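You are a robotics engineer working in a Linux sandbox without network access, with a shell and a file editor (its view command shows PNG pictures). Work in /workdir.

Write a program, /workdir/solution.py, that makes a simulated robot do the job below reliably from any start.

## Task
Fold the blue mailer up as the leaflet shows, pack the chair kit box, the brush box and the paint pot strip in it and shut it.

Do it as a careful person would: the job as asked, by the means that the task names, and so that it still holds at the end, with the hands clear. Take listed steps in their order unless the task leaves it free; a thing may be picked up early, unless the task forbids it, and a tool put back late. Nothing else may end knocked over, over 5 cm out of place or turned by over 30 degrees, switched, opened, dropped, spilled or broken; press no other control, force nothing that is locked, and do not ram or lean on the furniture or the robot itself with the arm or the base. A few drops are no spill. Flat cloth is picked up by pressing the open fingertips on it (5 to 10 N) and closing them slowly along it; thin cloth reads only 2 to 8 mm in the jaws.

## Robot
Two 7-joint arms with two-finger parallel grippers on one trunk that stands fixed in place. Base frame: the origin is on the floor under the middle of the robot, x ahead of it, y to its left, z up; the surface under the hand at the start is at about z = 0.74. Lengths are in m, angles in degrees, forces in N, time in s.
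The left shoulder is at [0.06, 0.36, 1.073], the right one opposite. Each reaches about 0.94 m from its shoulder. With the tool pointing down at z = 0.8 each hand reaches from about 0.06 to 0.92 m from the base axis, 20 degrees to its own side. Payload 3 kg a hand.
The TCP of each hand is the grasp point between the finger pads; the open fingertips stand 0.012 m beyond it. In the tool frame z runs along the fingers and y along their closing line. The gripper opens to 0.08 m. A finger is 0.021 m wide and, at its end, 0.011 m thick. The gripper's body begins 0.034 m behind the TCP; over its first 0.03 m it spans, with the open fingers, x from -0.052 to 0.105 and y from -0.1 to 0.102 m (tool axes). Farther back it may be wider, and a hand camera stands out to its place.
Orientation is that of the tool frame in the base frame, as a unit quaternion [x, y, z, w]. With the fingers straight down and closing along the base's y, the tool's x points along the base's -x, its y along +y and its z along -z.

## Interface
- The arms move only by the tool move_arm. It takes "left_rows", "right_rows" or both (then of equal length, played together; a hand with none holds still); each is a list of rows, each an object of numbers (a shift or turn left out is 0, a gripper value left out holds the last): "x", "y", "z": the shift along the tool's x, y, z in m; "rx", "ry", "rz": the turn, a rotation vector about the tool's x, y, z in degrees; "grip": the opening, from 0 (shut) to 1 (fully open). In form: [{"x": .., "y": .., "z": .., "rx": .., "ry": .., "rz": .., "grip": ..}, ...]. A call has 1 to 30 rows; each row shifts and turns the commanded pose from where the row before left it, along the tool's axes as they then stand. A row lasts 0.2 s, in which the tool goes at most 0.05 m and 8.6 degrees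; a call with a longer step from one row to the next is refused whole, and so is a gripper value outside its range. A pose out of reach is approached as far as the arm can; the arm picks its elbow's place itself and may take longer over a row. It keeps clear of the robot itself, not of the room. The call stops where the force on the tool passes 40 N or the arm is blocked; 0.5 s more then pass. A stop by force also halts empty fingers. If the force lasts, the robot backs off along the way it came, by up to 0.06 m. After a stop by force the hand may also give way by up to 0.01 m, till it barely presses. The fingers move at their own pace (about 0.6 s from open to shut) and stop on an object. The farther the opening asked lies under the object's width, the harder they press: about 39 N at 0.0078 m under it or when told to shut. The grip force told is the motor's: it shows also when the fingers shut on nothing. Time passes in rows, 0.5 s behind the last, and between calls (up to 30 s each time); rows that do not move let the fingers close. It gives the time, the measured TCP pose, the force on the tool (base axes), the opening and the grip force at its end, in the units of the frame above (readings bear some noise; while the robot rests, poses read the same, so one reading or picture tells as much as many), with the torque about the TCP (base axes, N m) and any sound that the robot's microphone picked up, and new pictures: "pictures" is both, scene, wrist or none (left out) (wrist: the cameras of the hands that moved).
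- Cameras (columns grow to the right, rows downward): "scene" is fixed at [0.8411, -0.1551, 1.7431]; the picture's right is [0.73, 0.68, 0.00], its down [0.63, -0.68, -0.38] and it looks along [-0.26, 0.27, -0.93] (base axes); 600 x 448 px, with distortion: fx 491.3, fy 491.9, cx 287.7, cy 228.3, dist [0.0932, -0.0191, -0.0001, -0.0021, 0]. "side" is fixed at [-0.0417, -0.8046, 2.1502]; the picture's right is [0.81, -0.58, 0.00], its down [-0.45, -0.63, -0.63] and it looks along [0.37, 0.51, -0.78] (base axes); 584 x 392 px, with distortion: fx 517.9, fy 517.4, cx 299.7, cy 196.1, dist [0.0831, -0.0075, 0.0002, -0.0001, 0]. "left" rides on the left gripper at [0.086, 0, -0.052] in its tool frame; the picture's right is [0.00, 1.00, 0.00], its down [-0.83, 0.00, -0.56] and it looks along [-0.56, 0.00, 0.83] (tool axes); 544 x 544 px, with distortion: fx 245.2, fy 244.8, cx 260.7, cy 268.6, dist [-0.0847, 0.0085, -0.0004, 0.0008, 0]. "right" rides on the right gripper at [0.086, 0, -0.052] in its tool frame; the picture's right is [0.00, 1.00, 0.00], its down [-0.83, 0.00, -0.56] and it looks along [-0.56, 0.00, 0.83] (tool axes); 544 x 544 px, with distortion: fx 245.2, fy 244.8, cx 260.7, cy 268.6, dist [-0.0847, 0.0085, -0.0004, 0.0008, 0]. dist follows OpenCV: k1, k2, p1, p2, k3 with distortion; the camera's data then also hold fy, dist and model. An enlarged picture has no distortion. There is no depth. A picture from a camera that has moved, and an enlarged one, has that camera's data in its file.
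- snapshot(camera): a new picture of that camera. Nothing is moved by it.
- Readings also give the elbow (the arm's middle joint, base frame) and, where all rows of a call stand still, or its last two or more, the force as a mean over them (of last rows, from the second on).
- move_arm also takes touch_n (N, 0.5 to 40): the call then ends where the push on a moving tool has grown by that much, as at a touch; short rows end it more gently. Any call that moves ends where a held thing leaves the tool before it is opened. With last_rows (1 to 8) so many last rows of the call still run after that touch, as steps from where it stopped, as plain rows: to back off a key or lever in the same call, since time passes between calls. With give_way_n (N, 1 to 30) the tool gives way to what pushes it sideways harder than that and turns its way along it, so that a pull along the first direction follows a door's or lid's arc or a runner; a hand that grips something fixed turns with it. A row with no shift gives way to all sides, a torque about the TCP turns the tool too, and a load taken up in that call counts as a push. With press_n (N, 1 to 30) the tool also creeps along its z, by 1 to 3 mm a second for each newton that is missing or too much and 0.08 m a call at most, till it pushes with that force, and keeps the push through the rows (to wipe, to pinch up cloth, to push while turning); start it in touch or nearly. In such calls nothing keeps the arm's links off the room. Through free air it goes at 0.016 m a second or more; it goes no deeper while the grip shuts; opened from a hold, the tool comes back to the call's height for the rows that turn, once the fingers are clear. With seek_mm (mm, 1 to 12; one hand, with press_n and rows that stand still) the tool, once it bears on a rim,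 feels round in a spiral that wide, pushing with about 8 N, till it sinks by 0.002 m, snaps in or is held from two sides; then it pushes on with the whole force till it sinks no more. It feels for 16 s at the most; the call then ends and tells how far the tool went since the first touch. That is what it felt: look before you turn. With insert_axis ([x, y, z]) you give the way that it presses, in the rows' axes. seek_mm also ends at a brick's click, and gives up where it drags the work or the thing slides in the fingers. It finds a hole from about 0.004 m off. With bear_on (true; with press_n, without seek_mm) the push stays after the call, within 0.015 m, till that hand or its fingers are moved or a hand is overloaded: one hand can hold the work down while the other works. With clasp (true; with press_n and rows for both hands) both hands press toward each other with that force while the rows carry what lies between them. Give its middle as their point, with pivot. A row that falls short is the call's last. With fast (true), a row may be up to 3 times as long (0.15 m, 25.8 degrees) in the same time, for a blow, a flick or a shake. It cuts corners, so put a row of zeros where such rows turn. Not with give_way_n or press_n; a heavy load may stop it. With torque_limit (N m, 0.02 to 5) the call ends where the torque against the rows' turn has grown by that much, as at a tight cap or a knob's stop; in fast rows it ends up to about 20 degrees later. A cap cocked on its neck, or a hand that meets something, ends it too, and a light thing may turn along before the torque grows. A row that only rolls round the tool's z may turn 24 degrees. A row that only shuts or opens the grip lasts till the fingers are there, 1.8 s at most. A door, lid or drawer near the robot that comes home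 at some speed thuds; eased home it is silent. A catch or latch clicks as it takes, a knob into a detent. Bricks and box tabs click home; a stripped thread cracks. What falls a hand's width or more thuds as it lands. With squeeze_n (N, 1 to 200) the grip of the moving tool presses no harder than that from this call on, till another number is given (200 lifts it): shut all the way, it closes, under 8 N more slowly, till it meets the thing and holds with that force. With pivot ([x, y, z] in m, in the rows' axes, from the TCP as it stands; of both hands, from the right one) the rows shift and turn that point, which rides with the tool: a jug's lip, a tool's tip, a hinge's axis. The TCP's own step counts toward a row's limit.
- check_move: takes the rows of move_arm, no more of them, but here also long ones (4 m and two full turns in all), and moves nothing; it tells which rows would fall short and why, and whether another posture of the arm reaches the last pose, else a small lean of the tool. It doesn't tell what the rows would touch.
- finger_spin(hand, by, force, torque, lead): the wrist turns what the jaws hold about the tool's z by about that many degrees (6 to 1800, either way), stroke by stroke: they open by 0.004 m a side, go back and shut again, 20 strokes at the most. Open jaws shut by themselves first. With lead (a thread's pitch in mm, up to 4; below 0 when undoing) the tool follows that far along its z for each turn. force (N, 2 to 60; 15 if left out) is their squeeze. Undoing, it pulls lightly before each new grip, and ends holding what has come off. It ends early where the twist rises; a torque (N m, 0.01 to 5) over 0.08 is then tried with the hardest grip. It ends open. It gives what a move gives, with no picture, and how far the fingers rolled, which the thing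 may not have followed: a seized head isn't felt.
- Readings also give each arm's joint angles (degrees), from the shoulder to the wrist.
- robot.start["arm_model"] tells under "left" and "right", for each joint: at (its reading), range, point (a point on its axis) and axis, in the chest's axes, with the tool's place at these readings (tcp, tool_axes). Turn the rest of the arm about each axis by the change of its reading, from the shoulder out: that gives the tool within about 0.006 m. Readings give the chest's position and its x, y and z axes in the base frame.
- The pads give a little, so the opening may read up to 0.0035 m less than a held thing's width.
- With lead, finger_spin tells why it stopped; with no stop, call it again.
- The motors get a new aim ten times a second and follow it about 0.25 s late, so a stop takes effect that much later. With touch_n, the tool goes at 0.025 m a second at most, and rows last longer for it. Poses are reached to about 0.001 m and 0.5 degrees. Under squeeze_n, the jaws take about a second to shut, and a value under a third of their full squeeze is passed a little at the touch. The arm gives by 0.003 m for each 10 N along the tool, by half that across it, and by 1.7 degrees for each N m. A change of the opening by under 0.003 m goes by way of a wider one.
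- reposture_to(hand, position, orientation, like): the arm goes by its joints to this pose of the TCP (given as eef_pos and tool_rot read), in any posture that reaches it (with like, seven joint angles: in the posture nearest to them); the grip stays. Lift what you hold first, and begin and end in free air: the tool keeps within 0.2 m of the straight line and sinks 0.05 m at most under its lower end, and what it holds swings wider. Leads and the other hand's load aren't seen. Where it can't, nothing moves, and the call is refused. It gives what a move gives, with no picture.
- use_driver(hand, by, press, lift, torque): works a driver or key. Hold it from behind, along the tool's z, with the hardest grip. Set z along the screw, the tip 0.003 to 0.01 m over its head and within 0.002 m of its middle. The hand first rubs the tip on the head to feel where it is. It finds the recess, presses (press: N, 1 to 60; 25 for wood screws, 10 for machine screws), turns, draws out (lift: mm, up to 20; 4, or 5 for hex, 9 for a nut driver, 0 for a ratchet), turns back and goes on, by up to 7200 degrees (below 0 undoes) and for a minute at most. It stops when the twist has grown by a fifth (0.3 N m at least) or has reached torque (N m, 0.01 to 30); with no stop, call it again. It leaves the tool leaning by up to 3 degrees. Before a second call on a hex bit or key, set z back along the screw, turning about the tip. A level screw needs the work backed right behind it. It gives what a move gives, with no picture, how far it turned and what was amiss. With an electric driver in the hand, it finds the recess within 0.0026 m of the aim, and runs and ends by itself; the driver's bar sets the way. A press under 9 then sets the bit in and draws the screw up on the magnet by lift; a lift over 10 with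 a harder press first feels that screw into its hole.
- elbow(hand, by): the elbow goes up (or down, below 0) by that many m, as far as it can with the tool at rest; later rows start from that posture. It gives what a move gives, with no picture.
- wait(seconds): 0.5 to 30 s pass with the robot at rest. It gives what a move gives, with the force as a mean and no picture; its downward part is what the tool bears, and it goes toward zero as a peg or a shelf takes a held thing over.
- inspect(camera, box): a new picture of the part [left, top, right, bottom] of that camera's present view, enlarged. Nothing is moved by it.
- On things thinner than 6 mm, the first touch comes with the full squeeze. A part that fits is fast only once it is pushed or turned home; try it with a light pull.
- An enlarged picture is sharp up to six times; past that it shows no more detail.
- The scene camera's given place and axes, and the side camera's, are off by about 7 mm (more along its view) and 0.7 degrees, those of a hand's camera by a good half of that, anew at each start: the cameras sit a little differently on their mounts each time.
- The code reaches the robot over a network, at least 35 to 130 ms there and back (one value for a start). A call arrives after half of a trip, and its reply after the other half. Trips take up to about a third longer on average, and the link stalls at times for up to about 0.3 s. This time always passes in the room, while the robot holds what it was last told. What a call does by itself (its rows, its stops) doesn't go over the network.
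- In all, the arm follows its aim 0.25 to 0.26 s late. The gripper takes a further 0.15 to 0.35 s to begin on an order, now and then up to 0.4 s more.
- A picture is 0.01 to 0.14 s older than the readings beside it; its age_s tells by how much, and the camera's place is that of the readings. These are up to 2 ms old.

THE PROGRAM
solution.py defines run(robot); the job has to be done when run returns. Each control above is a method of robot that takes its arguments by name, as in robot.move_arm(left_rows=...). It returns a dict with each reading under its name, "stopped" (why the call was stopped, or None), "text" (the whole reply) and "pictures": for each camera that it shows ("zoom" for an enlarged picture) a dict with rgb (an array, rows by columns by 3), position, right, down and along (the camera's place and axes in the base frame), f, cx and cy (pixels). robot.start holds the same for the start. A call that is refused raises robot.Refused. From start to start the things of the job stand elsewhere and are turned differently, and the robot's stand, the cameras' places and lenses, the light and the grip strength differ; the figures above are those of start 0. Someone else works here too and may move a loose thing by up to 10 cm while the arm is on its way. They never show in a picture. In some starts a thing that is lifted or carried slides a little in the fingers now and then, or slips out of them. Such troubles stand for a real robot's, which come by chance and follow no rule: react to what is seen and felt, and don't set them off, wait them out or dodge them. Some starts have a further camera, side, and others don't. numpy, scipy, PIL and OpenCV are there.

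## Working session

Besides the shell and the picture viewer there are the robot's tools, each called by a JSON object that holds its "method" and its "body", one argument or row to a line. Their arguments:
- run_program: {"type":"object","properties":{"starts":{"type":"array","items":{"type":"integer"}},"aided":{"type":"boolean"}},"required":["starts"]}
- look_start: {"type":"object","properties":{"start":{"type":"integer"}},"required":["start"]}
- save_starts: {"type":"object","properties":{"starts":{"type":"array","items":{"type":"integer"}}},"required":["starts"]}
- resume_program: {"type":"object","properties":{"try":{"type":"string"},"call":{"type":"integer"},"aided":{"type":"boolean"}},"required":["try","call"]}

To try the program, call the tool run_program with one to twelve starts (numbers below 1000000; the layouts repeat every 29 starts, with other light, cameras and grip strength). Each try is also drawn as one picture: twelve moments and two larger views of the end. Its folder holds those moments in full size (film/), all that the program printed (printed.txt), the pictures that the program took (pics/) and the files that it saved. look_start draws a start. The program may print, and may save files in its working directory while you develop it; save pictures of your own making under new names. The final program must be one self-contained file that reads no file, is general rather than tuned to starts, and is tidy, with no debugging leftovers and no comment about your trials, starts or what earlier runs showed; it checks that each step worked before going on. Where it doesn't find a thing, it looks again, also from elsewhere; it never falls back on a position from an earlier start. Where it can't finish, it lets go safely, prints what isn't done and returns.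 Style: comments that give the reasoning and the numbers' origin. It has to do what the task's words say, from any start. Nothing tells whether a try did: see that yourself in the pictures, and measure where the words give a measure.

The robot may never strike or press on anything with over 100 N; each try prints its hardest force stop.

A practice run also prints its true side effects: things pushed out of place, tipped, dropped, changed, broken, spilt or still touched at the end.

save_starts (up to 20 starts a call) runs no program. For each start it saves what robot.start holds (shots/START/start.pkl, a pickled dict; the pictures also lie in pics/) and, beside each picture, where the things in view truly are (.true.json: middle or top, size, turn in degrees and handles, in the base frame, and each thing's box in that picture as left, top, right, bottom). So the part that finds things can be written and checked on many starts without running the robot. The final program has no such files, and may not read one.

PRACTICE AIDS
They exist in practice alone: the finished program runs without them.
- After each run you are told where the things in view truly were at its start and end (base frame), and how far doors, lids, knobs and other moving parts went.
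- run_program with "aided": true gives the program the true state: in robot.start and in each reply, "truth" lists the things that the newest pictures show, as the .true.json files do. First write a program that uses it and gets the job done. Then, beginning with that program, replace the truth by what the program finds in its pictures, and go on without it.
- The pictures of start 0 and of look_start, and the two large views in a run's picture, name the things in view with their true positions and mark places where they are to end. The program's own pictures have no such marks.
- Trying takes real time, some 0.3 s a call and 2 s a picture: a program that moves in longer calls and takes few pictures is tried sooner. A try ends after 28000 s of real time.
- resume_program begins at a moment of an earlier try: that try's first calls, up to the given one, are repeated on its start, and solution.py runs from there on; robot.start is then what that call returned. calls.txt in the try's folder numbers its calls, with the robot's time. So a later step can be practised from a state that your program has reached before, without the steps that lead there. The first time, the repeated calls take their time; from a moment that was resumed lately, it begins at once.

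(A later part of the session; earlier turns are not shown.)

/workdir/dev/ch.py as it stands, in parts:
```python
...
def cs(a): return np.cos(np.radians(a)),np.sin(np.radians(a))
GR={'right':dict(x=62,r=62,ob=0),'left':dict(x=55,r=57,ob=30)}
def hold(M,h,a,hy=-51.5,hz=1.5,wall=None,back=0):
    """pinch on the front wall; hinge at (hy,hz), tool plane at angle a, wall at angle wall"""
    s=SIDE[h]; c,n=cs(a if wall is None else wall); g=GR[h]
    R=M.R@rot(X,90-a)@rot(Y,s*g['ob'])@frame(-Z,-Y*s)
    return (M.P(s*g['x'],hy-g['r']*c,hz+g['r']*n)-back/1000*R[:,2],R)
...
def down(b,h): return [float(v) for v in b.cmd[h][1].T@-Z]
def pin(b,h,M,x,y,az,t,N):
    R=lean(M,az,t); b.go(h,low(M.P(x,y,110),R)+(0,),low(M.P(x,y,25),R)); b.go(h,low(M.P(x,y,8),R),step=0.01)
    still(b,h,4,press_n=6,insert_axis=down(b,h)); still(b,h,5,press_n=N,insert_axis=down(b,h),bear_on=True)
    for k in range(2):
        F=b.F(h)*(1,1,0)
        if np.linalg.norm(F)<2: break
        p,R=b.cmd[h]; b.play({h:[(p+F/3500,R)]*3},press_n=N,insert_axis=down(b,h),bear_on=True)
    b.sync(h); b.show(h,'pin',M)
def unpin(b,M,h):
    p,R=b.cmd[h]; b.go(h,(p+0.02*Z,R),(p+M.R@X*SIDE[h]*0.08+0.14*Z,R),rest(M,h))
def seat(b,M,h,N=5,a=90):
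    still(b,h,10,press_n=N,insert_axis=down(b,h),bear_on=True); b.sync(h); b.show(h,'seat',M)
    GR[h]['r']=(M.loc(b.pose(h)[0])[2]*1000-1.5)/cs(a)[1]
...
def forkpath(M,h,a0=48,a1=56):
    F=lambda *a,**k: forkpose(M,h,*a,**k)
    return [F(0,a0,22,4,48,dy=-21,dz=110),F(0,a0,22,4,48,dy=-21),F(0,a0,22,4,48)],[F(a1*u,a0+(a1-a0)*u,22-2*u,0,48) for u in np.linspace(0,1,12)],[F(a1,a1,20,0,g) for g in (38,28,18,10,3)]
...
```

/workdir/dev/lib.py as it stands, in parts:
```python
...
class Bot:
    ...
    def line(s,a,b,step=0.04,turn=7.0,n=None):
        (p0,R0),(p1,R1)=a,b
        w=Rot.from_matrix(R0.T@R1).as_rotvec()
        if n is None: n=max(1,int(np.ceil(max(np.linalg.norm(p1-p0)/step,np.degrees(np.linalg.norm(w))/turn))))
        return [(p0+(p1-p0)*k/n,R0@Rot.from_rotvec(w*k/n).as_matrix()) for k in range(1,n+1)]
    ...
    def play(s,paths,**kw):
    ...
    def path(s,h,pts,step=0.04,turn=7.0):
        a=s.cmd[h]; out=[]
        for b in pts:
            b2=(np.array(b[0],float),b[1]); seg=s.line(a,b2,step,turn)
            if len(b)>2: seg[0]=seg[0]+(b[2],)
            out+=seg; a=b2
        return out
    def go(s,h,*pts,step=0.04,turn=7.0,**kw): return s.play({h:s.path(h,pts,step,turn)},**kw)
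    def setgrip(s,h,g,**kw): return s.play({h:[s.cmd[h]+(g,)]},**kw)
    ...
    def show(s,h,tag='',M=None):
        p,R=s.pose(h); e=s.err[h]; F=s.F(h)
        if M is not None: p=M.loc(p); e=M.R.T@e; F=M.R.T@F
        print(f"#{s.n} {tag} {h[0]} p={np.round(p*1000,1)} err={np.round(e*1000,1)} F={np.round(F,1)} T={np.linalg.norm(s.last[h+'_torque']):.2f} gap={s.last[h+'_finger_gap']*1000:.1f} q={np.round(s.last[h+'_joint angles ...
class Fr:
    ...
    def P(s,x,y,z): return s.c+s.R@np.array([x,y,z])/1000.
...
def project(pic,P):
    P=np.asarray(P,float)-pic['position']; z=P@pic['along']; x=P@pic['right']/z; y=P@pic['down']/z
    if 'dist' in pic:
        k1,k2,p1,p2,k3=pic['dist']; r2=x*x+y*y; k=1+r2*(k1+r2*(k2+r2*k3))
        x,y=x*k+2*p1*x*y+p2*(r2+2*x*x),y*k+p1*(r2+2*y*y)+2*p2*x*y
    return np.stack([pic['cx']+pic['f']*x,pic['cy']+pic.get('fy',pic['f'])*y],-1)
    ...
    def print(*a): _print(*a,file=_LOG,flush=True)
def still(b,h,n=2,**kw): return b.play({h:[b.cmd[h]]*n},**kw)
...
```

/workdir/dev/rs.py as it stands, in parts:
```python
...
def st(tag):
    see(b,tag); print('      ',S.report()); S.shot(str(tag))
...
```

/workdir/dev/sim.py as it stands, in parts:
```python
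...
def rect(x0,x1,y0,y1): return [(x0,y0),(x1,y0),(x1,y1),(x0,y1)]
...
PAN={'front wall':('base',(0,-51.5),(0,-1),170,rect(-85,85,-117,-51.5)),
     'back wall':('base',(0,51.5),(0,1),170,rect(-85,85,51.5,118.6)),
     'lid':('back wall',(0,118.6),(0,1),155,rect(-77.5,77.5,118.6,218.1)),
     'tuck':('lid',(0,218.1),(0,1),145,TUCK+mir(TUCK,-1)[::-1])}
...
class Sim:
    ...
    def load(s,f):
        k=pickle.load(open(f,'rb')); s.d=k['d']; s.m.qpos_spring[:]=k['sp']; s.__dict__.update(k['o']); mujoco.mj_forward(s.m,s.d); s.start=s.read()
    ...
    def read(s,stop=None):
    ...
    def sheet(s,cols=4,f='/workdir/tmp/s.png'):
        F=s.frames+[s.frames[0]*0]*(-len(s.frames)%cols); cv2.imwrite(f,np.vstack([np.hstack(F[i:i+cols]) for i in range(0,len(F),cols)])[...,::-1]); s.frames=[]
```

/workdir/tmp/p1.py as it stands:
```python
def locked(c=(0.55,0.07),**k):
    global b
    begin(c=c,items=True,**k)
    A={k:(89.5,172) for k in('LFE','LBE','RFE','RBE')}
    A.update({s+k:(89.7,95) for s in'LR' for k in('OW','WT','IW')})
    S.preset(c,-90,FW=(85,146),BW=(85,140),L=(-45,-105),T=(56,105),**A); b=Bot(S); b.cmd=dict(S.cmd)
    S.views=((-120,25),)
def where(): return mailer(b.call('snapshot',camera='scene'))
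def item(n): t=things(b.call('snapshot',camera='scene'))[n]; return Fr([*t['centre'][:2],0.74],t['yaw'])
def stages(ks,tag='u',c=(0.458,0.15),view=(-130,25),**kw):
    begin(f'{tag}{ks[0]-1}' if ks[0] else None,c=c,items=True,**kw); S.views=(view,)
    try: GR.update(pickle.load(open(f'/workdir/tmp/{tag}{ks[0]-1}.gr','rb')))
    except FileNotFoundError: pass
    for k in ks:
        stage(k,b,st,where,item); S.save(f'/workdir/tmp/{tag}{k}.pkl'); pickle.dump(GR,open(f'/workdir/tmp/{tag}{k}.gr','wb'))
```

View /workdir/start0/pics/000_scene.png

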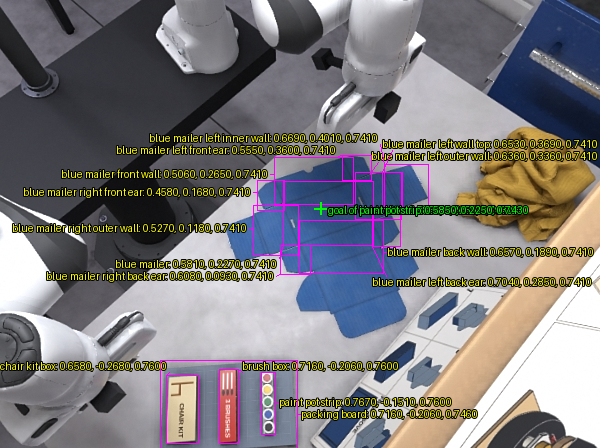

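```bash
cd /workdir; for i in 2 3 4 5 6 7 8; do echo "=== e$i"; cat dev/e$i.py; done
```

```text
=== e2
def run(robot):
    b=Bot(robot); M=mailer(robot.start)
    RL=lean(M,180,35); off=np.array([0,0.04,0.012])
    RR=M.R@rot(X,4)@frame(-Z,-Y)
    b.play({'left':b.path('left',[tip(M.P(-190,0,60),RL)+(0.9,)]),'right':b.path('right',[tip(M.P(40,-125,100),RR,off)+(1,)])})
    b.go('left',tip(M.P(-115,0,9),RL)); bear(b,'left',28); b.show('left','press',M)
    for tilt,dz,push in [(4,0.2,6),(2.5,0.0,6),(4,0.2,10),(10,0.2,6)]:
        print('TRIAL',tilt,dz,push)
        RR=M.R@rot(X,tilt)@frame(-Z,-Y)
        b.go('right',tip(M.P(40,-125,6),RR,off))
        r=b.go('right',tip(M.P(40,-125,-5),RR,off),step=0.001,touch_n=3)
        z0=M.loc(b.pose('right')[0]+RR@off)[2]*1000+dz; print('z0',z0)
        y=-119
        for k in range(12):
            b.go('right',tip(M.P(40,y,z0),RR,off)); still(b,'right',3); b.show('right',f'y {y}',M)
            if (M.R.T@b.F('right'))[1]<-push: break
            y+=0.7
        for z in (1,2,4,8,14):
            b.go('right',tip(M.P(40,y+65.5-np.sqrt(65.5**2-z*z),z0+z),RR,off),step=0.001); b.show('right',f'z {z}',M)
        r=see(b)
        if things(r).get('blue mailer front wall',{'now':0})['now']>5: break
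        b.go('right',tip(M.P(40,-128,14),RR,off))
    else: return
    def at(th):
        t=np.radians(th); return tip(M.P(40,y+65.5*(1-np.cos(t)),z0+65.5*np.sin(t)),RR,off)
    b.go('right',at(20),at(30),step=0.003)
    for th in (45,60,75,90,105,120):
        t=np.radians(th)
        h=40 if th<100 else 30
        b.go('right',tip(M.P(40,-51.5-1.5-h/np.tan(t),h),RR,off),step=0.003); b.show('right',f'th {th}',M); see(b,'held')
        b.go('right',tip(M.P(40,-110,h),RR,off),step=0.01); see(b,'free')
    b.call('wait',seconds=10); see(b,'10 s')
=== e3
import time
def run(robot):
    b=Bot(robot)
    b.go('right',((0.55,-0.35,1.0),DOWN,0))
    for tl,yl in [(0,0),(0,90),(45,90),(45,0)]:
        RL=rot(X,-tl)@rot(Z,yl)@DOWN
        b.go('left',((0.55,0.1,0.9),RL,0))
        print('left',tl,yl,b.last['left_joint angles'],b.last['left_elbow'])
        RR=rot(X,tl)@rot(Z,-yl)@DOWN
        b.go('right',((0.55,-0.25,0.9),RR))
        rows=b.rows('right',b.line(b.cmd['right'],(np.array((0.55,0.08,0.9)),RR),n=30))
        t=time.time(); r=robot.check_move(right_rows=rows); print(time.time()-t,{k:v for k,v in r.items()})
        b.go('right',((0.55,0.06,0.9),RR),step=0.02); b.show('right'); print(b.last['right_joint angles'],b.last['right_elbow'])
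        b.call('snapshot',camera='side')
        b.go('right',((0.55,-0.3,0.9),RR))
=== e4
def run(robot):
    b=Bot(robot); M=mailer(robot.start); h='right'
    b.go('left',((0.5,0.45,1.05),DOWN))
    def Rt(t): return M.R@rot(X,-t)@frame(-Z,-Y)     # tool +y is the outer (front) finger; t>0 raises it
    b.go(h,tip(M.P(0,0,60),Rt(0))+(1,)); b.go(h,tip(M.P(0,0,8),Rt(0))); b.go(h,tip(M.P(0,0,-2),Rt(0)),step=0.003); still(b,h,4); b.show(h,'press',M)
    for k in (2,4,8,12):
        b.go(h,tip(M.P(0,k,-2),Rt(0)),step=0.001); b.show(h,'drag',M)
    see(b); b.go(h,tip(M.P(0,12,20),Rt(0))); r=see(b)
    piv=np.array([0,-0.049,0.012]); x=40
    for press,sq,turn in [(8,5,1),(8,10,1),(8,10,4)]:
        M=mailer(r); print('TRIAL',press,sq,turn)
        b.go(h,tip(M.P(x,-29.7,20),Rt(-2),piv)+(1,)); b.go(h,tip(M.P(x,-29.7,8),Rt(-2),piv)); still(b,h)
        b.go(h,tip(M.P(x,-29.7,3.3-press),Rt(-2),piv),step=0.003); b.show(h,'press',M); print(b.last[h+'_torque'])
        b.setgrip(h,0,squeeze_n=sq); still(b,h,3); b.show(h,'squeeze',M); print(b.last[h+'_grasp_force'],b.last[h+'_torque'])
        for t in ((-1,0,1,2,4,6,12,20,28) if turn==1 else (12,20,28)):
            b.go(h,tip(M.P(x,-29.7,3.3-press),Rt(t),piv),turn=turn); b.show(h,f't {t}',M); print(b.last[h+'_grasp_force'],b.last[h+'_torque'])
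            if b.last[h+'_finger_gap']<0.066: break
            if t>=2: r=see(b)
        r=see(b)
        p,R=b.cmd[h]; b.go(h,(p+0.012*Z,R,1),(p+M.R@np.array([0,-0.005,0.06]),R),step=0.01); r=see(b,'free')
        if ang(r,'front wall')>10: break
    b.call('wait',seconds=10); r=see(b,'10 s')
=== e5
def run(robot):
    b=Bot(robot); M=mailer(robot.start); h='right'
    b.go('left',((0.4,0.55,1.1),DOWN))
    V=np.array([(x,y,z) for x,z in [(-55,-34),(-55,-210),(125,-34),(125,-100),(55,-210)] for y in(-106,106)]+[(x,y,13) for x in(-11,11) for y in(-14,14)])/1000.
    V[[4,5,6,7,8,9],1]*=0.4
    def probe(R,tag,g=None):
        low=-(V@R.T)[:,2].min()
        c=M.P(0,0,3)
        b.go(h,(b.cmd[h][0]+0.03*Z,b.cmd[h][1]),(c+(low+0.03)*Z,R)+((g,) if g is not None else ()),(c+(low+0.004)*Z,R),step=0.025)
        b.go(h,(c-0.005*Z,R),step=0.002,touch_n=4); still(b,h,2)
        p,Rm=b.pose(h); d=Rm.T@(-Z)
        print(tag,'dir',np.round(d,3),'h',round((p[2]-0.743)*1000,1),'F',b.F(h))
    b.go(h,(M.P(0,0,150),lean(M,0,0),0))
    for t in (40,45,50,55,60,70): probe(lean(M,0,t),f'lean {t}')
    b.go(h,(M.P(0,0,150),lean(M,0,0),0))
    for t in (15,20,25,30,40): probe(lean(M,0,-t),f'camdown {t}')
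    b.go(h,(M.P(0,0,150),M.T(-Z,-X),0))
    for t in (-40,-30,-20,-10,-5,5,10,20,30): probe(M.R@rot(Y,t)@frame(-Z,-X),f'roll {t}')
=== e6
def run(robot):
    b=Bot(robot); M=mailer(robot.start); h='right'
    RL=lean(M,140,40); RR=M.R@frame(-Z,-Y); x=65
    b.play({'left':b.path('left',[tip(M.P(-55,15,60),RL)+(0.5,)]),'right':b.path('right',[tip(M.P(x,-135,100),RR)+(0,)])})
    b.go('right',tip(M.P(x,-135,6),RR),step=0.025); b.go('right',tip(M.P(x,-135,-5),RR),step=0.001,touch_n=3)
    z0=M.loc(b.pose('right')[0]+RR@TIP)[2]*1000+0.2; print('z0',z0)
    b.go('left',tip(M.P(-55,15,12),RL),step=0.02); bear(b,'left',25,10); b.show('left','press',M)
    for mode,ins,dth in [('y',2.5,10),('pad',2.5,10),('pad',3.5,10)]:
        print('TRIAL',mode,ins)
        off=TIP+[0,-0.011,0]; g=0
        if mode=='pad': RR=M.R@rot(X,2.5)@frame(-Z,-Y); off=TIP+[0,0.04,0]; g=1
        b.go('right',tip(M.P(x,-124,30),RR,off)+(g,),tip(M.P(x,-124,8),RR,off),step=0.02);b.go('right',tip(M.P(x,-124,1.2),RR,off),step=0.004); still(b,h)
        r=b.go('right',tip(M.P(x,-110,1.2),RR,off),step=0.001,touch_n=3); b.show('right','edge',M)
        y0=M.loc(b.pose('right')[0]+RR@off)[1]*1000; print('y0',y0)
        b.go(h,tip(M.P(x,y0-1,-0.3),RR,off)); b.show(h,'down',M)
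        def at(th):
            t=np.radians(th); return tip(M.P(x,y0+ins+65.5*(1-np.cos(t)),0+65.5*np.sin(t)-th*0.1),RR,off)
        b.play({h:[at(0)]+[at(t) for t in range(0,51,dth)]}); b.show(h,'lift',M); r=see(b,'held')
        if ang(r,'front wall')>20: break
        b.go('right',tip(M.P(x,-125,60),RR,off))
    else: return
    b.go('right',tip(M.P(x,-122,45),RR,off),tip(M.P(x,-122,75),RR,off),step=0.01); r=see(b,'free')
    b.call('wait',seconds=10); r=see(b,'10 s')
    p,R=b.cmd['left']; b.go('left',(p+0.05*Z,R),((0.5,0.45,1.05),DOWN))
    def Rt(t): return M.R@rot(X,-t)@frame(-Z,-Y)
    x=40
    for target in (60,90,110,120,130):
        M=mailer(r); th=ang(r,'front wall')
        def at(th,rad,a=None):
            t=np.radians(th); return (M.P(x,-51.5-rad*np.cos(t),1.5+rad*np.sin(t)),Rt((th if a is None else a)-90))
        a=max(th,58)
        p,R=at(th,62,a); p[2]=max(p[2],0.74+0.104*np.cos(np.radians(a))-0.034*np.sin(np.radians(a))+0.004)
        b.go(h,(p-0.04*R[:,2],R,0.5),step=0.02); b.go(h,(p,R),step=0.01); b.show(h,'round',M); see(b)
        b.play({h:[(q[0],q[1],0) for q in b.line(b.cmd[h],at(a,58),n=4)]},squeeze_n=15); still(b,h,3); b.show(h,'pinch',M); see(b)
        if b.last[h+'_finger_gap']<0.001: print('miss'); 
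        b.go(h,*[at(t,58) for t in np.linspace(a,target,8)[1:]],turn=4); b.show(h,f'to {target}',M); print(b.last[h+'_torque']); see(b,'held')
        b.setgrip(h,1); p,R=b.cmd[h]; b.go(h,(p-0.05*R[:,2],R)); r=see(b,'free')
    b.call('wait',seconds=10); r=see(b,'10 s')
    b.call('wait',seconds=30); r=see(b,'40 s')
=== e7
def run(robot):
    b=Bot(robot); M=mailer(robot.start); h='right'
    b.go('left',((0.5,0.45,1.05),DOWN))
    R0=M.R@frame(-Z,-Y); R1=frame(-Z,-X)
    b.go(h,tip(M.P(0,0,60),R0)+(1,)); b.go(h,tip(M.P(0,0,8),R0),step=0.02); b.go(h,tip(M.P(0,0,-2),R0),step=0.003)
    b.go(h,tip((0.522,0.073,0.738),R1),step=0.01,turn=3); b.go(h,tip((0.522,0.073,0.82),R1)); r=see(b)
    M=mailer(r); x=40
    def Rt(t): return M.R@rot(X,-t)@frame(-Z,-Y)
    def at(th,rad,a=None):
        t=np.radians(th); return (M.P(x,-51.5-rad*np.cos(t),1.5+rad*np.sin(t)),Rt((th if a is None else a)-90))
    p,R=at(0,60,40)
    b.go(h,(p+np.array([-0.03,0,0.08]),R,0.7),(p+np.array([-0.03,0,0.0]),R),step=0.02); b.go(h,(p,R),step=0.01); b.show(h,'round',M); see(b)
    b.go(h,at(20,58,40),step=0.005); see(b)
    b.play({h:[(q[0],q[1],0) for q in b.line(b.cmd[h],at(40,58),n=6)]},squeeze_n=20); still(b,h,3); b.show(h,'pinch',M); r=see(b)
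    a=40
    for target in (60,90,110,120,130):
        for t in np.arange(a+10,target+1,10):
            b.go(h,at(t,58),turn=4); still(b,h,6); b.show(h,f'to {t}',M); T=np.array(b.last[h+'_torque'])+np.cross(b.pose(h)[0]-M.P(0,-51.5,1.5),b.F(h)); print('  T',M.R.T@T)
        see(b,'held')
        b.setgrip(h,1); p,R=b.cmd[h]; b.go(h,(p-0.04*R[:,2],R)); r=see(b,'free')
        b.call('wait',seconds=10); r=see(b,'10 s')
        if target==130: break
        M=mailer(r); th=ang(r,'front wall'); a=max(th,45)
        if not th>10: return
        p,R=at(th,60,a)
        b.go(h,(p-0.04*R[:,2],R,0.5),step=0.02); b.go(h,(p,R),step=0.01)
        b.play({h:[(q[0],q[1],0) for q in b.line(b.cmd[h],at(a,58),n=4)]}); still(b,h,3); b.show(h,'pinch',M)
        a=10*(a//10)
    b.call('wait',seconds=30); r=see(b,'40 s')
=== e8
def drag_to(b,h,c,yaw,n=5,depth=-1):
    for k in range(n):
        M=mailer(see(b,'drag'))
        d=np.array(c)-M.c[:2]; da=(yaw-M.yaw+180)%360-180
        if np.linalg.norm(d)<0.004 and abs(da)<3: return M
        R0=M.R@frame(-Z,-Y); R1=rot(Z,da)@R0
        b.go(h,tip(M.P(0,0,40),R0)+(1,)); b.go(h,tip(M.P(0,0,8),R0),step=0.02); b.go(h,tip(M.P(0,0,depth),R0),step=0.003); b.show(h,'press',M)
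        q=M.P(0,0,depth)+np.append(d,0)*1.0
        b.go(h,tip(q,R1),step=0.01,turn=3); b.show(h,'end',M); b.go(h,tip(q+0.03*Z,R1)); b.go(h,tip(q+(0.03,-0.15,0.08),R1))
    return mailer(see(b))
def run(robot):
    b=Bot(robot); M=mailer(robot.start); h='right'
    b.go('left',((0.5,0.45,1.05),DOWN))
    M=drag_to(b,h,(0.515,0.05),-90); x=40
    def Rt(t): return M.R@rot(X,-t)@frame(-Z,-Y)
    def at(th,rad,a=None):
        t=np.radians(th); return (M.P(x,-51.5-rad*np.cos(t),1.5+rad*np.sin(t)),Rt((th if a is None else a)-90))
    p,R=at(0,56,40)
    b.go(h,(p+np.array([-0.03,0,0.08]),R,0.7),(p+np.array([-0.03,0,0.0]),R),step=0.02); b.go(h,(p,R),step=0.01); b.show(h,'round',M); see(b)
    b.go(h,at(20,56,40),step=0.005); b.show(h,'20',M); see(b)
    b.play({h:[(q[0],q[1],0) for q in b.line(b.cmd[h],at(40,56),n=6)]},squeeze_n=20); still(b,h,3); b.show(h,'pinch',M); r=see(b)
    a=40
    for target in (60,90,110,120,130):
        for t in np.arange(a+10,target+1,10):
            b.go(h,at(t,56),turn=4); still(b,h,6); T=np.array(b.last[h+'_torque'])+np.cross(b.pose(h)[0]-M.P(0,-51.5,1.5),b.F(h)); b.show(h,f'to {t} T={np.round(M.R.T@T,2)}',M)
        see(b,'held')
        b.setgrip(h,1); p,R=b.cmd[h]; b.go(h,(p-0.04*R[:,2],R)); r=see(b,'free')
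        b.call('wait',seconds=10); r=see(b,'10 s')
        if target==130: break
        M=mailer(r); th=ang(r,'front wall'); a=max(th,45)
        if not th>10: return
        p,R=at(th,58,a)
        b.go(h,(p-0.04*R[:,2],R,0.5),step=0.02); b.go(h,(p,R),step=0.01)
        b.play({h:[(q[0],q[1],0) for q in b.line(b.cmd[h],at(a,56),n=4)]}); still(b,h,3); b.show(h,'pinch',M)
        a=10*(a//10)
    b.call('wait',seconds=30); r=see(b,'40 s')
```

```bash
cd /workdir; cat dev/layouts.py; cat dev/ortho.py; ls tmp | head -80; python3 -c "
import json;print(json.dumps(json.load(open('shots/11/pics/000_scene.true.json')))[:1500])" 2>/dev/null || ls shots/11 shots/11/pics
```

```text
import sys; sys.path.insert(0,'dev')
from lib import *
ims=[]
xs=np.arange(1.15,0.15,-0.004); ys=np.arange(0.7,-0.6,-0.004)
G=np.stack([*np.meshgrid(xs,ys,indexing='ij'),np.full((len(xs),len(ys)),0.74)],-1)
for k in range(29):
    s=pickle.load(open(f'shots/{k}/start.pkl','rb')); o=[]
    for c in ('scene','side'):
        p=s['pictures'][c]; uv=project(p,G).astype(np.float32); o.append(cv2.remap(p['rgb'],uv[...,0],uv[...,1],cv2.INTER_LINEAR))
    im=np.where((o[1].sum(-1)==0)[...,None],o[0],o[1]).copy()
    for x in (0.3,0.4,0.5,0.8): cv2.line(im,(0,int((1.15-x)/0.004)),(12,int((1.15-x)/0.004)),(255,0,0))
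    cv2.line(im,(175,240),(175,250),(255,0,0))
    cv2.putText(im,str(k),(3,15),0,0.55,(255,255,0),2); ims.append(im)
ims.append(ims[0]*0)
cv2.imwrite('tmp/a.png',np.vstack([np.hstack(ims[i:i+5]) for i in range(0,30,5)])[...,::-1])
import sys; sys.path.insert(0,'/workdir/dev')
from lib import *
from PIL import Image
pics=pickle.load(open('runs/004_start25/geo.pkl','rb'))
M=Fr([0.596,0.073,0.74],-99)
S=3.6
xs=np.arange(-245,245,1/S); ys=np.arange(300,-135,-1/S)
xx,yy=np.meshgrid(xs,ys); P=M.c+np.stack([xx,yy,xx*0+3],-1)@M.R.T/1000
out=np.zeros(xx.shape+(3,),np.uint8)
for pic in pics[8:9]+pics[9:]+pics[1:8]:
    uv=project(pic,P).astype(np.float32); h,w=pic['rgb'].shape[:2]
    ok=(uv[...,0]>1)&(uv[...,0]<w-2)&(uv[...,1]>1)&(uv[...,1]<h-2)
    im=cv2.remap(pic['rgb'],uv[...,0],uv[...,1],cv2.INTER_CUBIC); out[ok]=im[ok]
Image.fromarray(out).save('tmp/ortho_raw.png')
for v in range(-240,300,20):
    cv2.line(out,(int((v+245)*S),0),(int((v+245)*S),15),(255,0,0),1); cv2.putText(out,str(v),(int((v+245)*S)-10,28),0,0.4,(255,0,0))
    cv2.line(out,(0,int((300-v)*S)),(15,int((300-v)*S)),(255,0,0),1); cv2.putText(out,str(v),(18,int((300-v)*S)+4),0,0.4,(255,0,0))
Image.fromarray(out).save('tmp/a.png')
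hp=pickle.load(open('runs/004_start25/hand.pkl','rb'))
W=Image.new('RGB',(544*3,544*2))
for i,(p,_) in enumerate(hp): W.paste(Image.fromarray(p['rgb']),((i//2)*544,(i%2)*544))
W.save('tmp/b.png')
a.png
b.png
ortho_raw.png
p1.py
s.png
s1.pkl
s2.pkl
s3.pkl
s4.pkl
s5.pkl
sc0.png
sc1.png
sc2.png
sc3.png
t1.pkl
t2.pkl
t3.pkl
u0.gr
u0.pkl
u1.gr
u1.pkl
u2.gr
u2.pkl
v.png
{"time_s": 0.0, "things": [{"name": "blue mailer", "centre": [0.726, 0.341, 0.741], "size": [0.176, 0.103, 0.003], "yaw": 142.0, "tilt": 0, "foot_top_z": [0.74, 0.743], "box": [224, 148, 307, 196]}, {"name": "chair kit box", "centre": [0.662, -0.065, 0.76], "size": [0.112, 0.052, 0.016], "yaw": -171.0, "tilt": 0, "foot_top_z": [0.752, 0.768], "box": [326, 310, 370, 343]}, {"name": "blue mailer inside", "top": [0.723, 0.338, 0.743], "size": [0.132, 0.076], "yaw": 142.0}, {"name": "brush box", "centre": [0.675, -0.149, 0.76], "size": [0.125, 0.032, 0.016], "yaw": -171.0, "tilt": 0, "foot_top_z": [0.752, 0.768], "box": [369, 346, 400, 384]}, {"name": "paint pot strip", "centre": [0.687, -0.223, 0.76], "size": [0.108, 0.022, 0.016], "yaw": -171.0, "tilt": 0, "foot_top_z": [0.752, 0.768], "box": [372, 383, 422, 434]}, {"name": "packing board", "centre": [0.675, -0.149, 0.746], "size": [0.15, 0.25, 0.012], "yaw": -171.0, "tilt": 0, "foot_top_z": [0.74, 0.752], "box": [315, 300, 445, 462]}, {"name": "blue mailer right back ear", "centre": [0.589, 0.341, 0.741], "handles": [[0.578, 0.354, 0.741]], "moves": "turns", "axis": [0.61, 0.79, 0.0], "pivot": [0.606, 0.325, 0.741], "now": 0.0, "shut_open": [90.0, 0.0], "box": [201, 186, 226, 213]}, {"name": "blue mailer right outer wall", "centre": [0.629, 0.416, 0.741], "moves": "turns", "axis": [0.61, 0.79, 0.0], "pivot": [0.656, 0.395, 0.741], "now": -0.0, "shut_open": [90.0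, 0.0], "box": [194, 144, 232, 187]}, {"name": "blue mailer right 
```

```bash
cd /workdir; cat > dev/layouts2.py <<'E'
import sys; sys.path.insert(0,'dev')
from lib import *
from sim import PAN,rect
ims=[]; S=0.004
xs=np.arange(1.15,0.25,-S); ys=np.arange(0.8,-0.55,-S)
G=np.stack([*np.meshgrid(xs,ys,indexing='ij'),np.full((len(xs),len(ys)),0.74)],-1)
px=lambda P: np.round(np.stack([(0.8-P[...,1])/S,(1.15-P[...,0])/S],-1)).astype(np.int32)
for k in range(29):
    s=pickle.load(open(f'shots/{k}/start.pkl','rb')); o=[]
    for c in ('scene','side'):
        if c not in s['pictures']: o.append(o[0]*0); continue
        p=s['pictures'][c]; uv=project(p,G).astype(np.float32); o.append(cv2.remap(p['rgb'],uv[...,0],uv[...,1],cv2.INTER_LINEAR))
    im=np.where((o[1].sum(-1)==0)[...,None],o[0],o[1]).copy()
    T={}
    for c in s['pictures']:
        T.update({t['name']:t for t in json.load(open(f'shots/{k}/pics/000_{c}.true.json'))['things']})
    m=T['blue mailer']; M=Fr([*m['centre'][:2],0.74],m['yaw'])
    for v in PAN.values(): cv2.polylines(im,[px(np.array([M.P(x,y,0) for x,y in v[4]]))],True,(255,255,0),1)
    if 'packing board' in T:
        m2=T['packing board']; B=Fr([*m2['centre'][:2],0.74],m2['yaw']); cv2.polylines(im,[px(np.array([B.P(x,y,0) for x,y in rect(-75,75,-125,125)]))],True,(255,0,0),1)
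    cv2.line(im,(200,215),(200,225),(255,0,0))
    cv2.putText(im,f"{k} {m['yaw']:.0f}",(3,15),0,0.55,(255,255,0),2); ims.append(im)
    print(k,m['centre'][:2],m['yaw'],T.get('packing board',{}).get('centre'),T.get('packing board',{}).get('yaw'),list(s['pictures']),[n for n in T if 'mailer' not in n and n not in('packing board','chair kit box','brush box','paint pot strip')])
ims.append(ims[0]*0)
cv2.imwrite('tmp/a.png',np.vstack([np.hstack(ims[i:i+5]) for i in range(0,30,5)])[...,::-1])
E
python3 dev/layouts2.py
```

```text
0 [0.581, 0.227] -117.0 [0.716, -0.206, 0.746] -43.0 ['scene', 'right', 'left', 'side'] []
1 [0.521, 0.128] -21.0 [0.531, -0.181, 0.746] -99.0 ['scene', 'right', 'left', 'side'] []
2 [0.526, 0.245] -48.0 [0.657, -0.234, 0.746] 55.0 ['scene', 'right', 'left', 'side'] []
3 [0.542, 0.123] -75.0 [0.681, -0.275, 0.746] 94.0 ['scene', 'right', 'left', 'side'] []
4 [0.549, 0.13] -97.0 [0.706, -0.213, 0.746] 155.0 ['scene', 'right', 'left', 'side'] []
5 [0.578, 0.139] -59.0 None None ['scene', 'right', 'left', 'side'] []
6 [0.583, 0.299] -120.0 [0.554, -0.032, 0.746] 86.0 ['scene', 'right', 'left', 'side'] []
7 [0.52, 0.065] -54.0 [0.664, -0.311, 0.746] -150.0 ['scene', 'right', 'left', 'side'] []
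8 [0.461, 0.179] -105.0 [0.514, -0.212, 0.746] 142.0 ['scene', 'right', 'left', 'side'] []
9 [0.628, 0.235] -99.0 [0.653, -0.123, 0.746] -105.0 ['scene', 'right', 'left', 'side'] []
10 [0.528, 0.199] -50.0 [0.614, -0.126, 0.746] -112.0 ['scene', 'right', 'left', 'side'] []
11 [0.726, 0.341] 142.0 [0.675, -0.149, 0.746] -171.0 ['scene', 'right', 'left', 'side'] []
12 [0.711, 0.182] 57.0 None None ['scene', 'right', 'left', 'side'] []
13 [0.499, 0.171] -71.0 [0.662, -0.269, 0.746] 178.0 ['scene', 'right', 'left', 'side'] []
14 [0.608, 0.362] -113.0 [0.688, -0.101, 0.746] -16.0 ['scene', 'right', 'left', 'side'] []
15 [0.586, 0.059] -72.0 None None ['scene', 'right', 'left', 'side'] []
16 [0.524, 0.085] -100.0 [0.628, -0.331, 0.746] 108.0 ['scene', 'right', 'left', 'side'] []
17 [0.55, 0.222] -131.0 [0.515, -0.132, 0.746] 120.0 ['scene', 'right', 'left', 'side'] []
18 [0.619, 0.184] -20.0 None None ['scene', 'right', 'left', 'side'] []
19 [0.53, 0.23] -94.0 None None ['scene', 'right', 'left', 'side'] []
20 [0.672, 0.232] 160.0 [0.754, -0.141, 0.746] -92.0 ['scene', 'right', 'left', 'side'] []
21 [0.45, 0.166] -84.0 [0.551, -0.233, 0.746] 173.0 ['scene', 'right', 'left', 'side'] []
22 [0.531, 0.167] -99.0 None None ['scene', 'right', 'left', 'side'] []
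23 [0.553, 0.151] -60.0 None None ['scene', 'right', 'left', 'side'] []
24 [0.649, 0.098] 44.0 [0.611, -0.319, 0.746] -9.0 ['scene', 'right', 'left', 'side'] []
25 [0.596, 0.073] -99.0 None None ['scene', 'right', 'left', 'side'] []
26 [0.544, 0.089] -100.0 [0.64, -0.265, 0.746] 44.0 ['scene', 'right', 'left', 'side'] []
27 [0.776, 0.199] 72.0 [0.774, -0.217, 0.746] -119.0 ['scene', 'right', 'left', 'side'] []
28 [0.635, 0.223] -73.0 [0.651, -0.163, 0.746] -128.0 ['scene', 'right', 'left', 'side'] []
```

View /workdir/tmp/a.png

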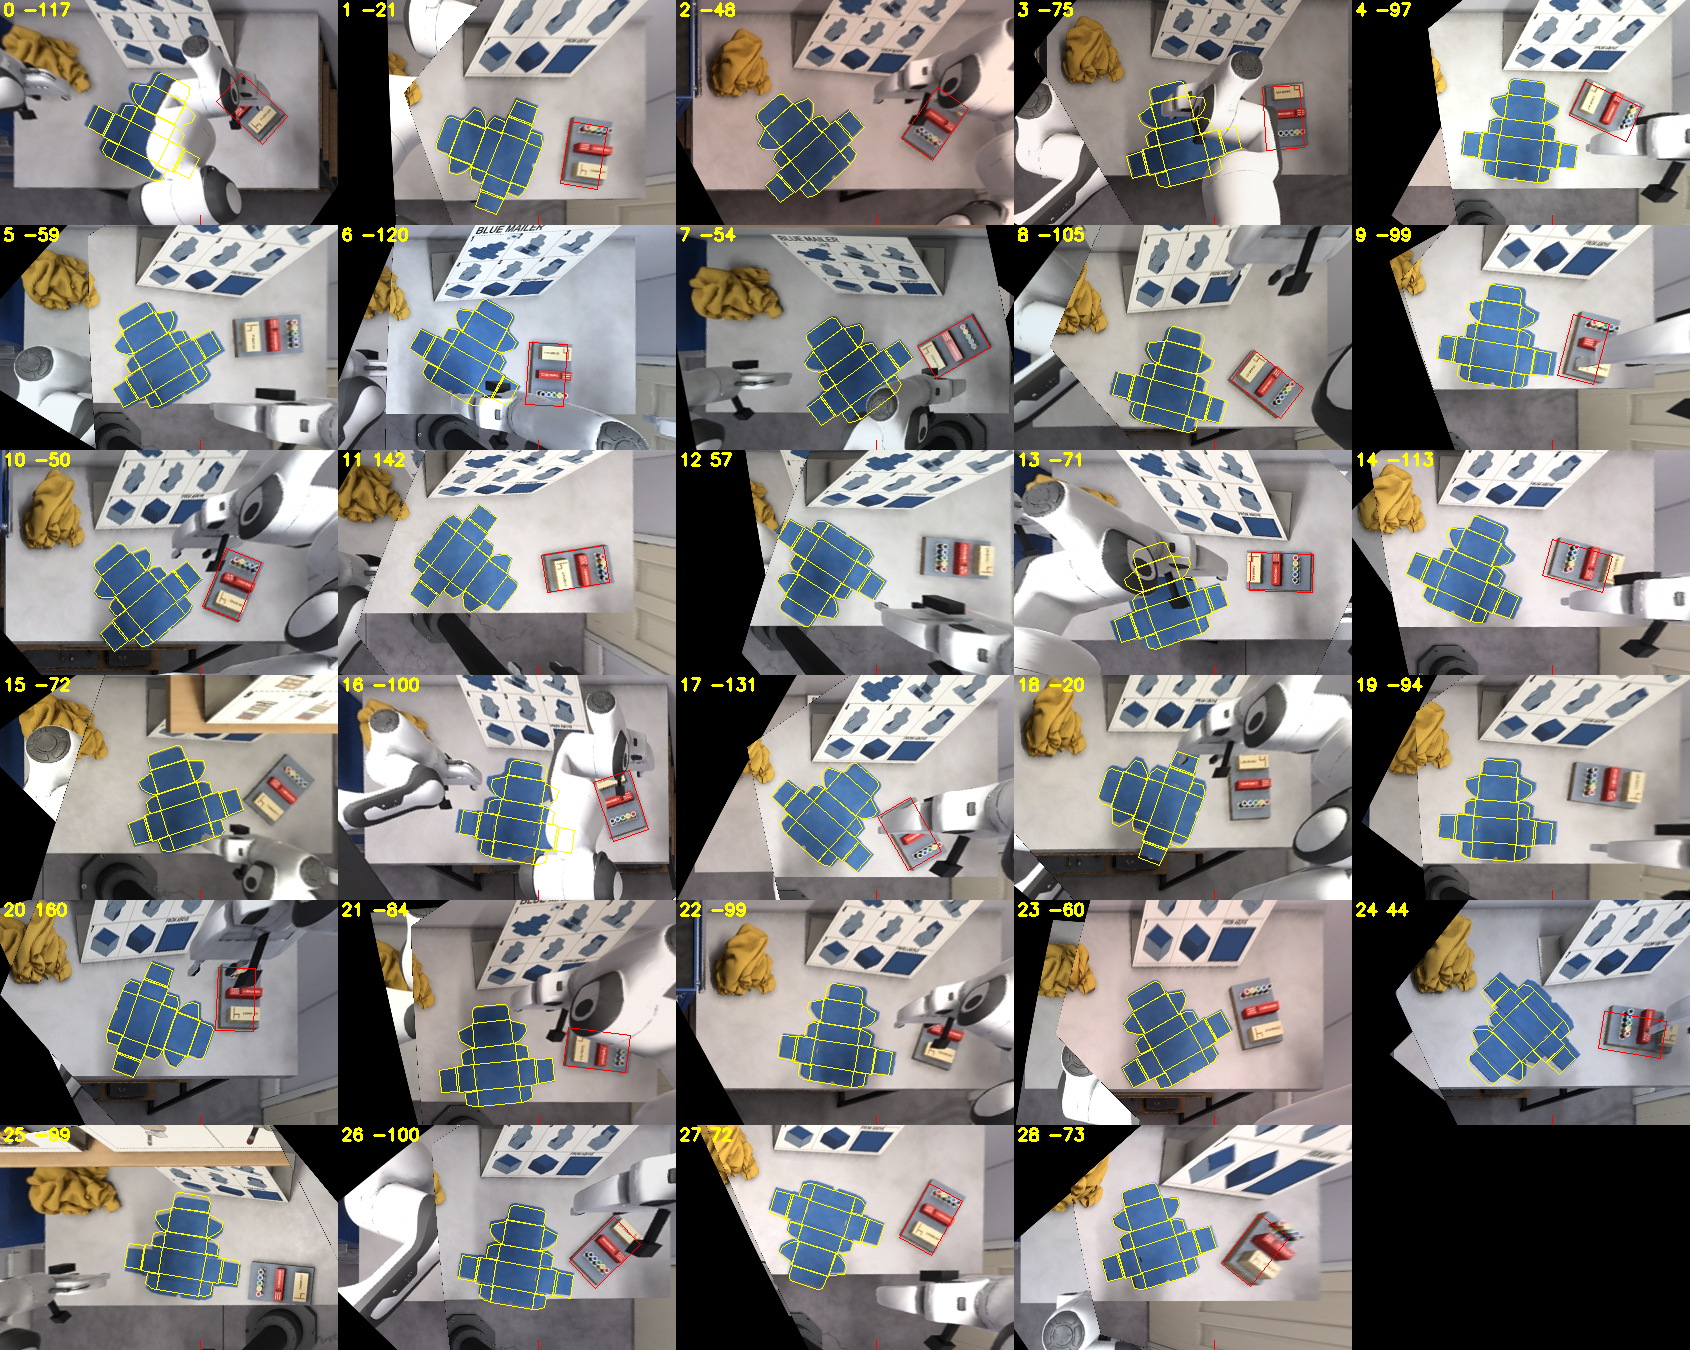

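```bash
cd /workdir; cat >> dev/ch.py <<'E'
def lift_pin(b,h):
    p,R=b.cmd[h]; b.go(h,(p+0.02*Z,R),(p+0.06*Z,R))
def page(b,M,st,top=128,A0=56,A1=62,A2=80):
    h='right'; GR[h].update(r=57.5,ob=0,x=62); pin(b,"left",M,-120,0,165,33,25)
    A,B,C=forkpath(M,h)
    b.go(h,*A[:2],step=0.03); b.go(h,A[2],step=0.008); st('forked'); b.play({h:B}); b.show(h,'lifted',M); st('lifted'); b.play({h:C}); b.setgrip(h,0); b.show(h,'pinch',M); st('pinch')
    lift_pin(b,'left'); pin(b,"left",M,-62,200,150,33,25)
    at=lambda f,R=103.5: hold(M,h,np.interp(f,(0,top),(A0,A1)),51.5-R*cs(f)[0],1.5+R*cs(f)[1])
    for f0,f1 in((0,55),(55,top)):
        b.play({h:[at(f) for f in np.linspace(f0,f1,12)[1:]]}); b.show(h,'page',M); st(f1)
    b.play({h:[at(f) for f in np.linspace(top-5,60,10)]}); unpin(b,M,'left'); st('unpinned')
    B=Fr(M.P(0,25,0),M.yaw)
    b.go(h,hold(B,h,A2,hz=6),step=0.008,turn=3); seat(b,B,h,a=A2); b.go(h,hold(B,h,A2,hz=1.5)); still(b,h,5,press_n=12,insert_axis=down(b,h),bear_on=True); st('down')
    return B
E
time python3 dev/rs.py <<'E' | dev/f
exec(open('/workdir/tmp/p1.py').read()); stages([0,1,2],c=(0.534,0.15)); S.sheet(5)
E
```

```text
#7 pin l p=[-126.5    1.8   18.7] err=[-1.4  0.4  6.6] F=[ 1.  -0.3 25. ].04 gap=-0.0 q=[-8, 32, 11, 129, 47, 37, 35]
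   [10] forked: | [0.5339, 0.1503, 0.7415] yaw -90.0 tilt 0 Lt/LOW:13 peak 26 {'low left': 28}
#11 lifted r p=[ 62.5 -65.9  61.5] err=[ 0.5 -0.9 -0.2] F=[ 3.6 -5.1 -2.3].33 gap=48.8 q=[34, 34, 16, 118, -86, 32, 33]
   [12] lifted: BW=4 FW=7 LBE=20 LFE=20 LLW=10 LOW=21 | [0.5479, 0.1568, 0.7737] yaw -84.3 tilt 21 0 Lt/LOW:16 Rs/FW:8 Rt/FW:3 peak 7 {'low left': 28, 'low right': 35}
#14 pinch r p=[ 61.7 -83.3  49. ] err=[-0.3  0.4 -0.2] F=[-2.2  1.9 -0.1].62 gap=5.6 q=[38, 34, 13, 119, -87, 31, 36]
   [15] pinch: FW=43 | [0.5457, 0.1506, 0.7415] yaw -85.3 tilt 0 1 Lt/LOW:31 Rs/FW:23 Rt/FW:27 peak 14 {'low left': 28}
#22 pin l p=[-67.9 203.3  18.7] err=[-1.3  0.7  6.6] F=[ 0.7 -0.9 25. ].04 gap=-0.0 q=[-2, 61, 10, 73, 23, 64, 51]
#23 page r p=[ 61.7 -38.9 136.2] err=[-0.3 -1.1  0.8] F=[-1.7 -4.9  1.9].60 gap=3.3 q=[37, 25, 10, 119, -66, 29, 13]
   [24] 55: BW=42 FW=16 | [0.5631, 0.1462, 0.7805] yaw -87.2 tilt 44 Lt/LOW:2 Lt/lid:13 Rt/FW:28 peak 26 {'low left': 28}
#25 page r p=[ 61.9  87.9 134.5] err=[-0.1 -0.3  0.7] F=[-0.9 -1.   2.4].05 gap=-0.0 q=[32, 37, 9, 100, -50, 29, -11]
   [26] 128: BW=68 FW=91 | [0.5821, 0.1449, 0.7896] yaw -86.5 tilt 68 Lt/lid:13 Rt/FW:34 peak 15 {'low left': 28}
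   [29] unpinned: BW=19 FW=44 | [0.5521, 0.1431, 0.7582] yaw -86.5 tilt 19 Lt/lid:15 Rt/FW:2 peak 24 {'low left': 28}
#31 seat r p=[ 62.  -61.5  27.6] err=[ -0.   0. -35.] F=[-0.   0.3  0.9].01 gap=-0.0 q=[34, 40, 11, 112, -34, 25, -18]
   [34] down: BW=19 FW=17 | [0.5488, 0.1429, 0.7415] yaw -86.5 tilt 0 Rt/FW:10 peak 10 {'low right': 28}
   [37] at tuck: BW=19 FW=14 | [0.5488, 0.1429, 0.7416] yaw -86.5 tilt 0 Rt/FW:12 peak 1 {'low right': 27}
#38 tuck l p=[-60.  192.3 163.5] err=[-0. -0.  0.] F=[-0. -0. -0.].00 gap=-0.0 q=[-13, 56, 12, 81, 78, 88, 87]
   [39] tuck pinched: BW=19 FW=14 | [0.5488, 0.1429, 0.7416] yaw -86.5 tilt 0 Rt/FW:12 peak 0 {'low right': 27}
#40  l p=[-60.  216.7 132.9] err=[-0. -0.  0.] F=[-0.  0. -0.].00 gap=-0.0 q=[-12, 64, 10, 70, 78, 89, 118]
   [41] bias: BW=19 FW=13 | [0.5488, 0.1429, 0.7416] yaw -86.6 tilt 0 Rt/FW:12 peak 0 {'low right': 27, 'low left': 26, 'lim left j7': 118}
#42  l p=[-60.  222.5 118.7] err=[-0.  0. -0.] F=[-0.  0. -0.].00 gap=-0.0 q=[-10, 67, 8, 66, 80, 90, 119]
   [43] kink: BW=19 FW=13 | [0.5487, 0.1429, 0.7416] yaw -86.6 tilt 0 Rt/FW:12 peak 0 {'lim left j7': 119, 'low left': 11, 'low right': 27}
#44  l p=[-60.   73.4 155.2] err=[-0.  0. -0.] F=[-0. -0. -0.].00 gap=-0.0 q=[-22, 42, 18, 110, 77, 84, 23]
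   [45] 138: BW=19 FW=13 | [0.5487, 0.1429, 0.7416] yaw -86.6 tilt 0 Rt/FW:12 peak 0 {'lim left j7': 115, 'low left': 17, 'low right': 27}
   [47] tuck 92: BW=19 FW=13 | [0.5487, 0.1429, 0.7416] yaw -86.6 tilt 0 Rt/FW:12 peak 0 {'low right': 27}
   [51] creased: BW=19 FW=13 | [0.5486, 0.1428, 0.7416] yaw -86.6 tilt 0 Rt/FW:12 peak 2 {'low right': 27}
#59 pin l p=[-146.2  -10.    18.5] err=[-1.4 -0.   6.8] F=[ 1.2 -0.  25. ].06 gap=-0.0 q=[-10, 30, 14, 134, 61, 26, 38]
   [63] before: BW=20 FW=36 | [0.5475, 0.1429, 0.7415] yaw -87.0 tilt 0 Lt/LOW:13 Rt/FW:8 peak 26 {'low right': 33, 'low left': 29}
#68 24 r p=[ 44.8 -11.1  16.9] err=[  0.3   4.  -10.2] F=[-2.6 -8.1 22.4].17 gap=-0.0 q=[29, 47, 14, 104, -2, 23, 36]
   [69] 24: BW=20 FW=180 LFE=-46 RFE=-46 | [0.5503, 0.1434, 0.7415] yaw -85.9 tilt 0 5 Lt/LOW:135 Rt/FW:18 Rt/base:11 peak 23 {'low left': 30, 'armgap': 20, 'low right': 20}
   [72] over: BW=21 FW=95 LFE=-17 RFE=-17 | [0.5499, 0.1432, 0.7415] yaw -85.7 tilt 0 4 Lt/LOW:134 Rt/FW:3 peak 21 {'armgap': 24, 'low left': 30}
#77 grab r p=[ 57.8 -51.3  58.6] err=[-0.2  0.2  0.1] F=[-4.6  1.4  9.9].25 gap=2.8 q=[-1, 47, 41, 121, -11, 7, -56]
   [79] repinched: BW=21 FW=90 LFE=-16 RFE=-17 | [0.5482, 0.1419, 0.7415] yaw -86.6 tilt 0 Lt/LOW:14 Rt/FW:27 peak 24 {'low left': 30, 'low right': 38}
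#83 ear l p=[-72.2  52.3  45. ] err=[ 0.  0. -0.] F=[ 0.  0. -0.].00 gap=-0.0 q=[-5, 31, 18, 126, 34, 22, -19]
   [84] ear held: BW=21 FW=90 LFE=-16 RFE=-16 | [0.5483, 0.1418, 0.7415] yaw -86.7 tilt 0 Rt/FW:27 peak 2 {'low right': 37, 'low left': 38, 'armgap': 48}
   [87] ear: BW=21 FW=90 LFE=-16 RFE=-16 | [0.5483, 0.1418, 0.7415] yaw -86.7 tilt 0 Rt/FW:27 peak 1 {'armgap': 50, 'low left': 38, 'low right': 37}
#90 ear l p=[-72.4 -34.3  45. ] err=[-0.2  0.4  0. ] F=[-1.1  1.8  0. ].02 gap=-0.0 q=[-4, 24, 21, 140, 51, 16, -31]
   [91] ear held: BW=21 FW=90 LFE=169 RFE=-16 | [0.548, 0.1416, 0.7415] yaw -86.7 tilt 0 Lt/LFE:4 Rt/FW:28 peak 4 {'low right': 36, 'low left': 38, 'armgap': 44}
   [94] ear: BW=21 FW=90 RFE=-16 | [0.5479, 0.1416, 0.7415] yaw -86.7 tilt 0 Lt/LFE:3 Rt/FW:26 peak 2 {'armgap': 47, 'low left': 38, 'low right': 36}
   [98] under: BW=18 FW=90 RBE=5 RFE=-16 ROW=7 | [0.5486, 0.1379, 0.7525] yaw -86.9 tilt 7 Rt/FW:26 peak 10 {'low right': 24, 'low left': 30}
   [100] ramp: BW=18 FW=90 LIW=9 LOW=17 LWT=10 RBE=5 RFE=-16 ROW=7 | [0.5487, 0.1375, 0.7522] yaw -86.9 tilt 7 Ls/LIW:1 Ls/LT:2 Lt/LIW:1 Lt/LT:1 Rt/FW:26 peak 1 {'low left': 35, 'low right': 24}
#102 grab r p=[ 58.6 -51.5  56.1] err=[ 0.6 -0.  -1.9] F=[-0.3 -0.2 10. ].08 gap=2.8 q=[4, 45, 38, 121, 6, 7, -69]
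   [103] lowered: BW=19 FW=90 LFE=88 LIW=8 LOW=44 LWT=10 RFE=-16 | [0.5486, 0.1403, 0.7415] yaw -87.1 tilt 0 Lt/LIW:1 Rt/FW:27 peak 10 {'low right': 26}
   [105] upright: BW=19 FW=90 LIW=9 LWT=12 RFE=-16 | [0.5486, 0.1403, 0.7415] yaw -87.1 tilt 0 Lt/LIW:1 Rt/FW:26 peak 2 {'low right': 35}
   [107] over: BW=19 FW=90 LIW=13 LWT=94 RFE=-16 | [0.5486, 0.1399, 0.7415] yaw -87.1 tilt 0 Lt/LIW:5 Rt/FW:26 peak 5 {'low right': 35}
   [109] raised: BW=19 FW=90 LOW=43 LWT=48 RFE=-16 | [0.5486, 0.14, 0.7415] yaw -87.1 tilt 0 Lt/LIW:2 Rt/FW:26 peak 3 {'low right': 35}
real	0m56.552s
user	0m56.421s
sys	0m0.155s
```

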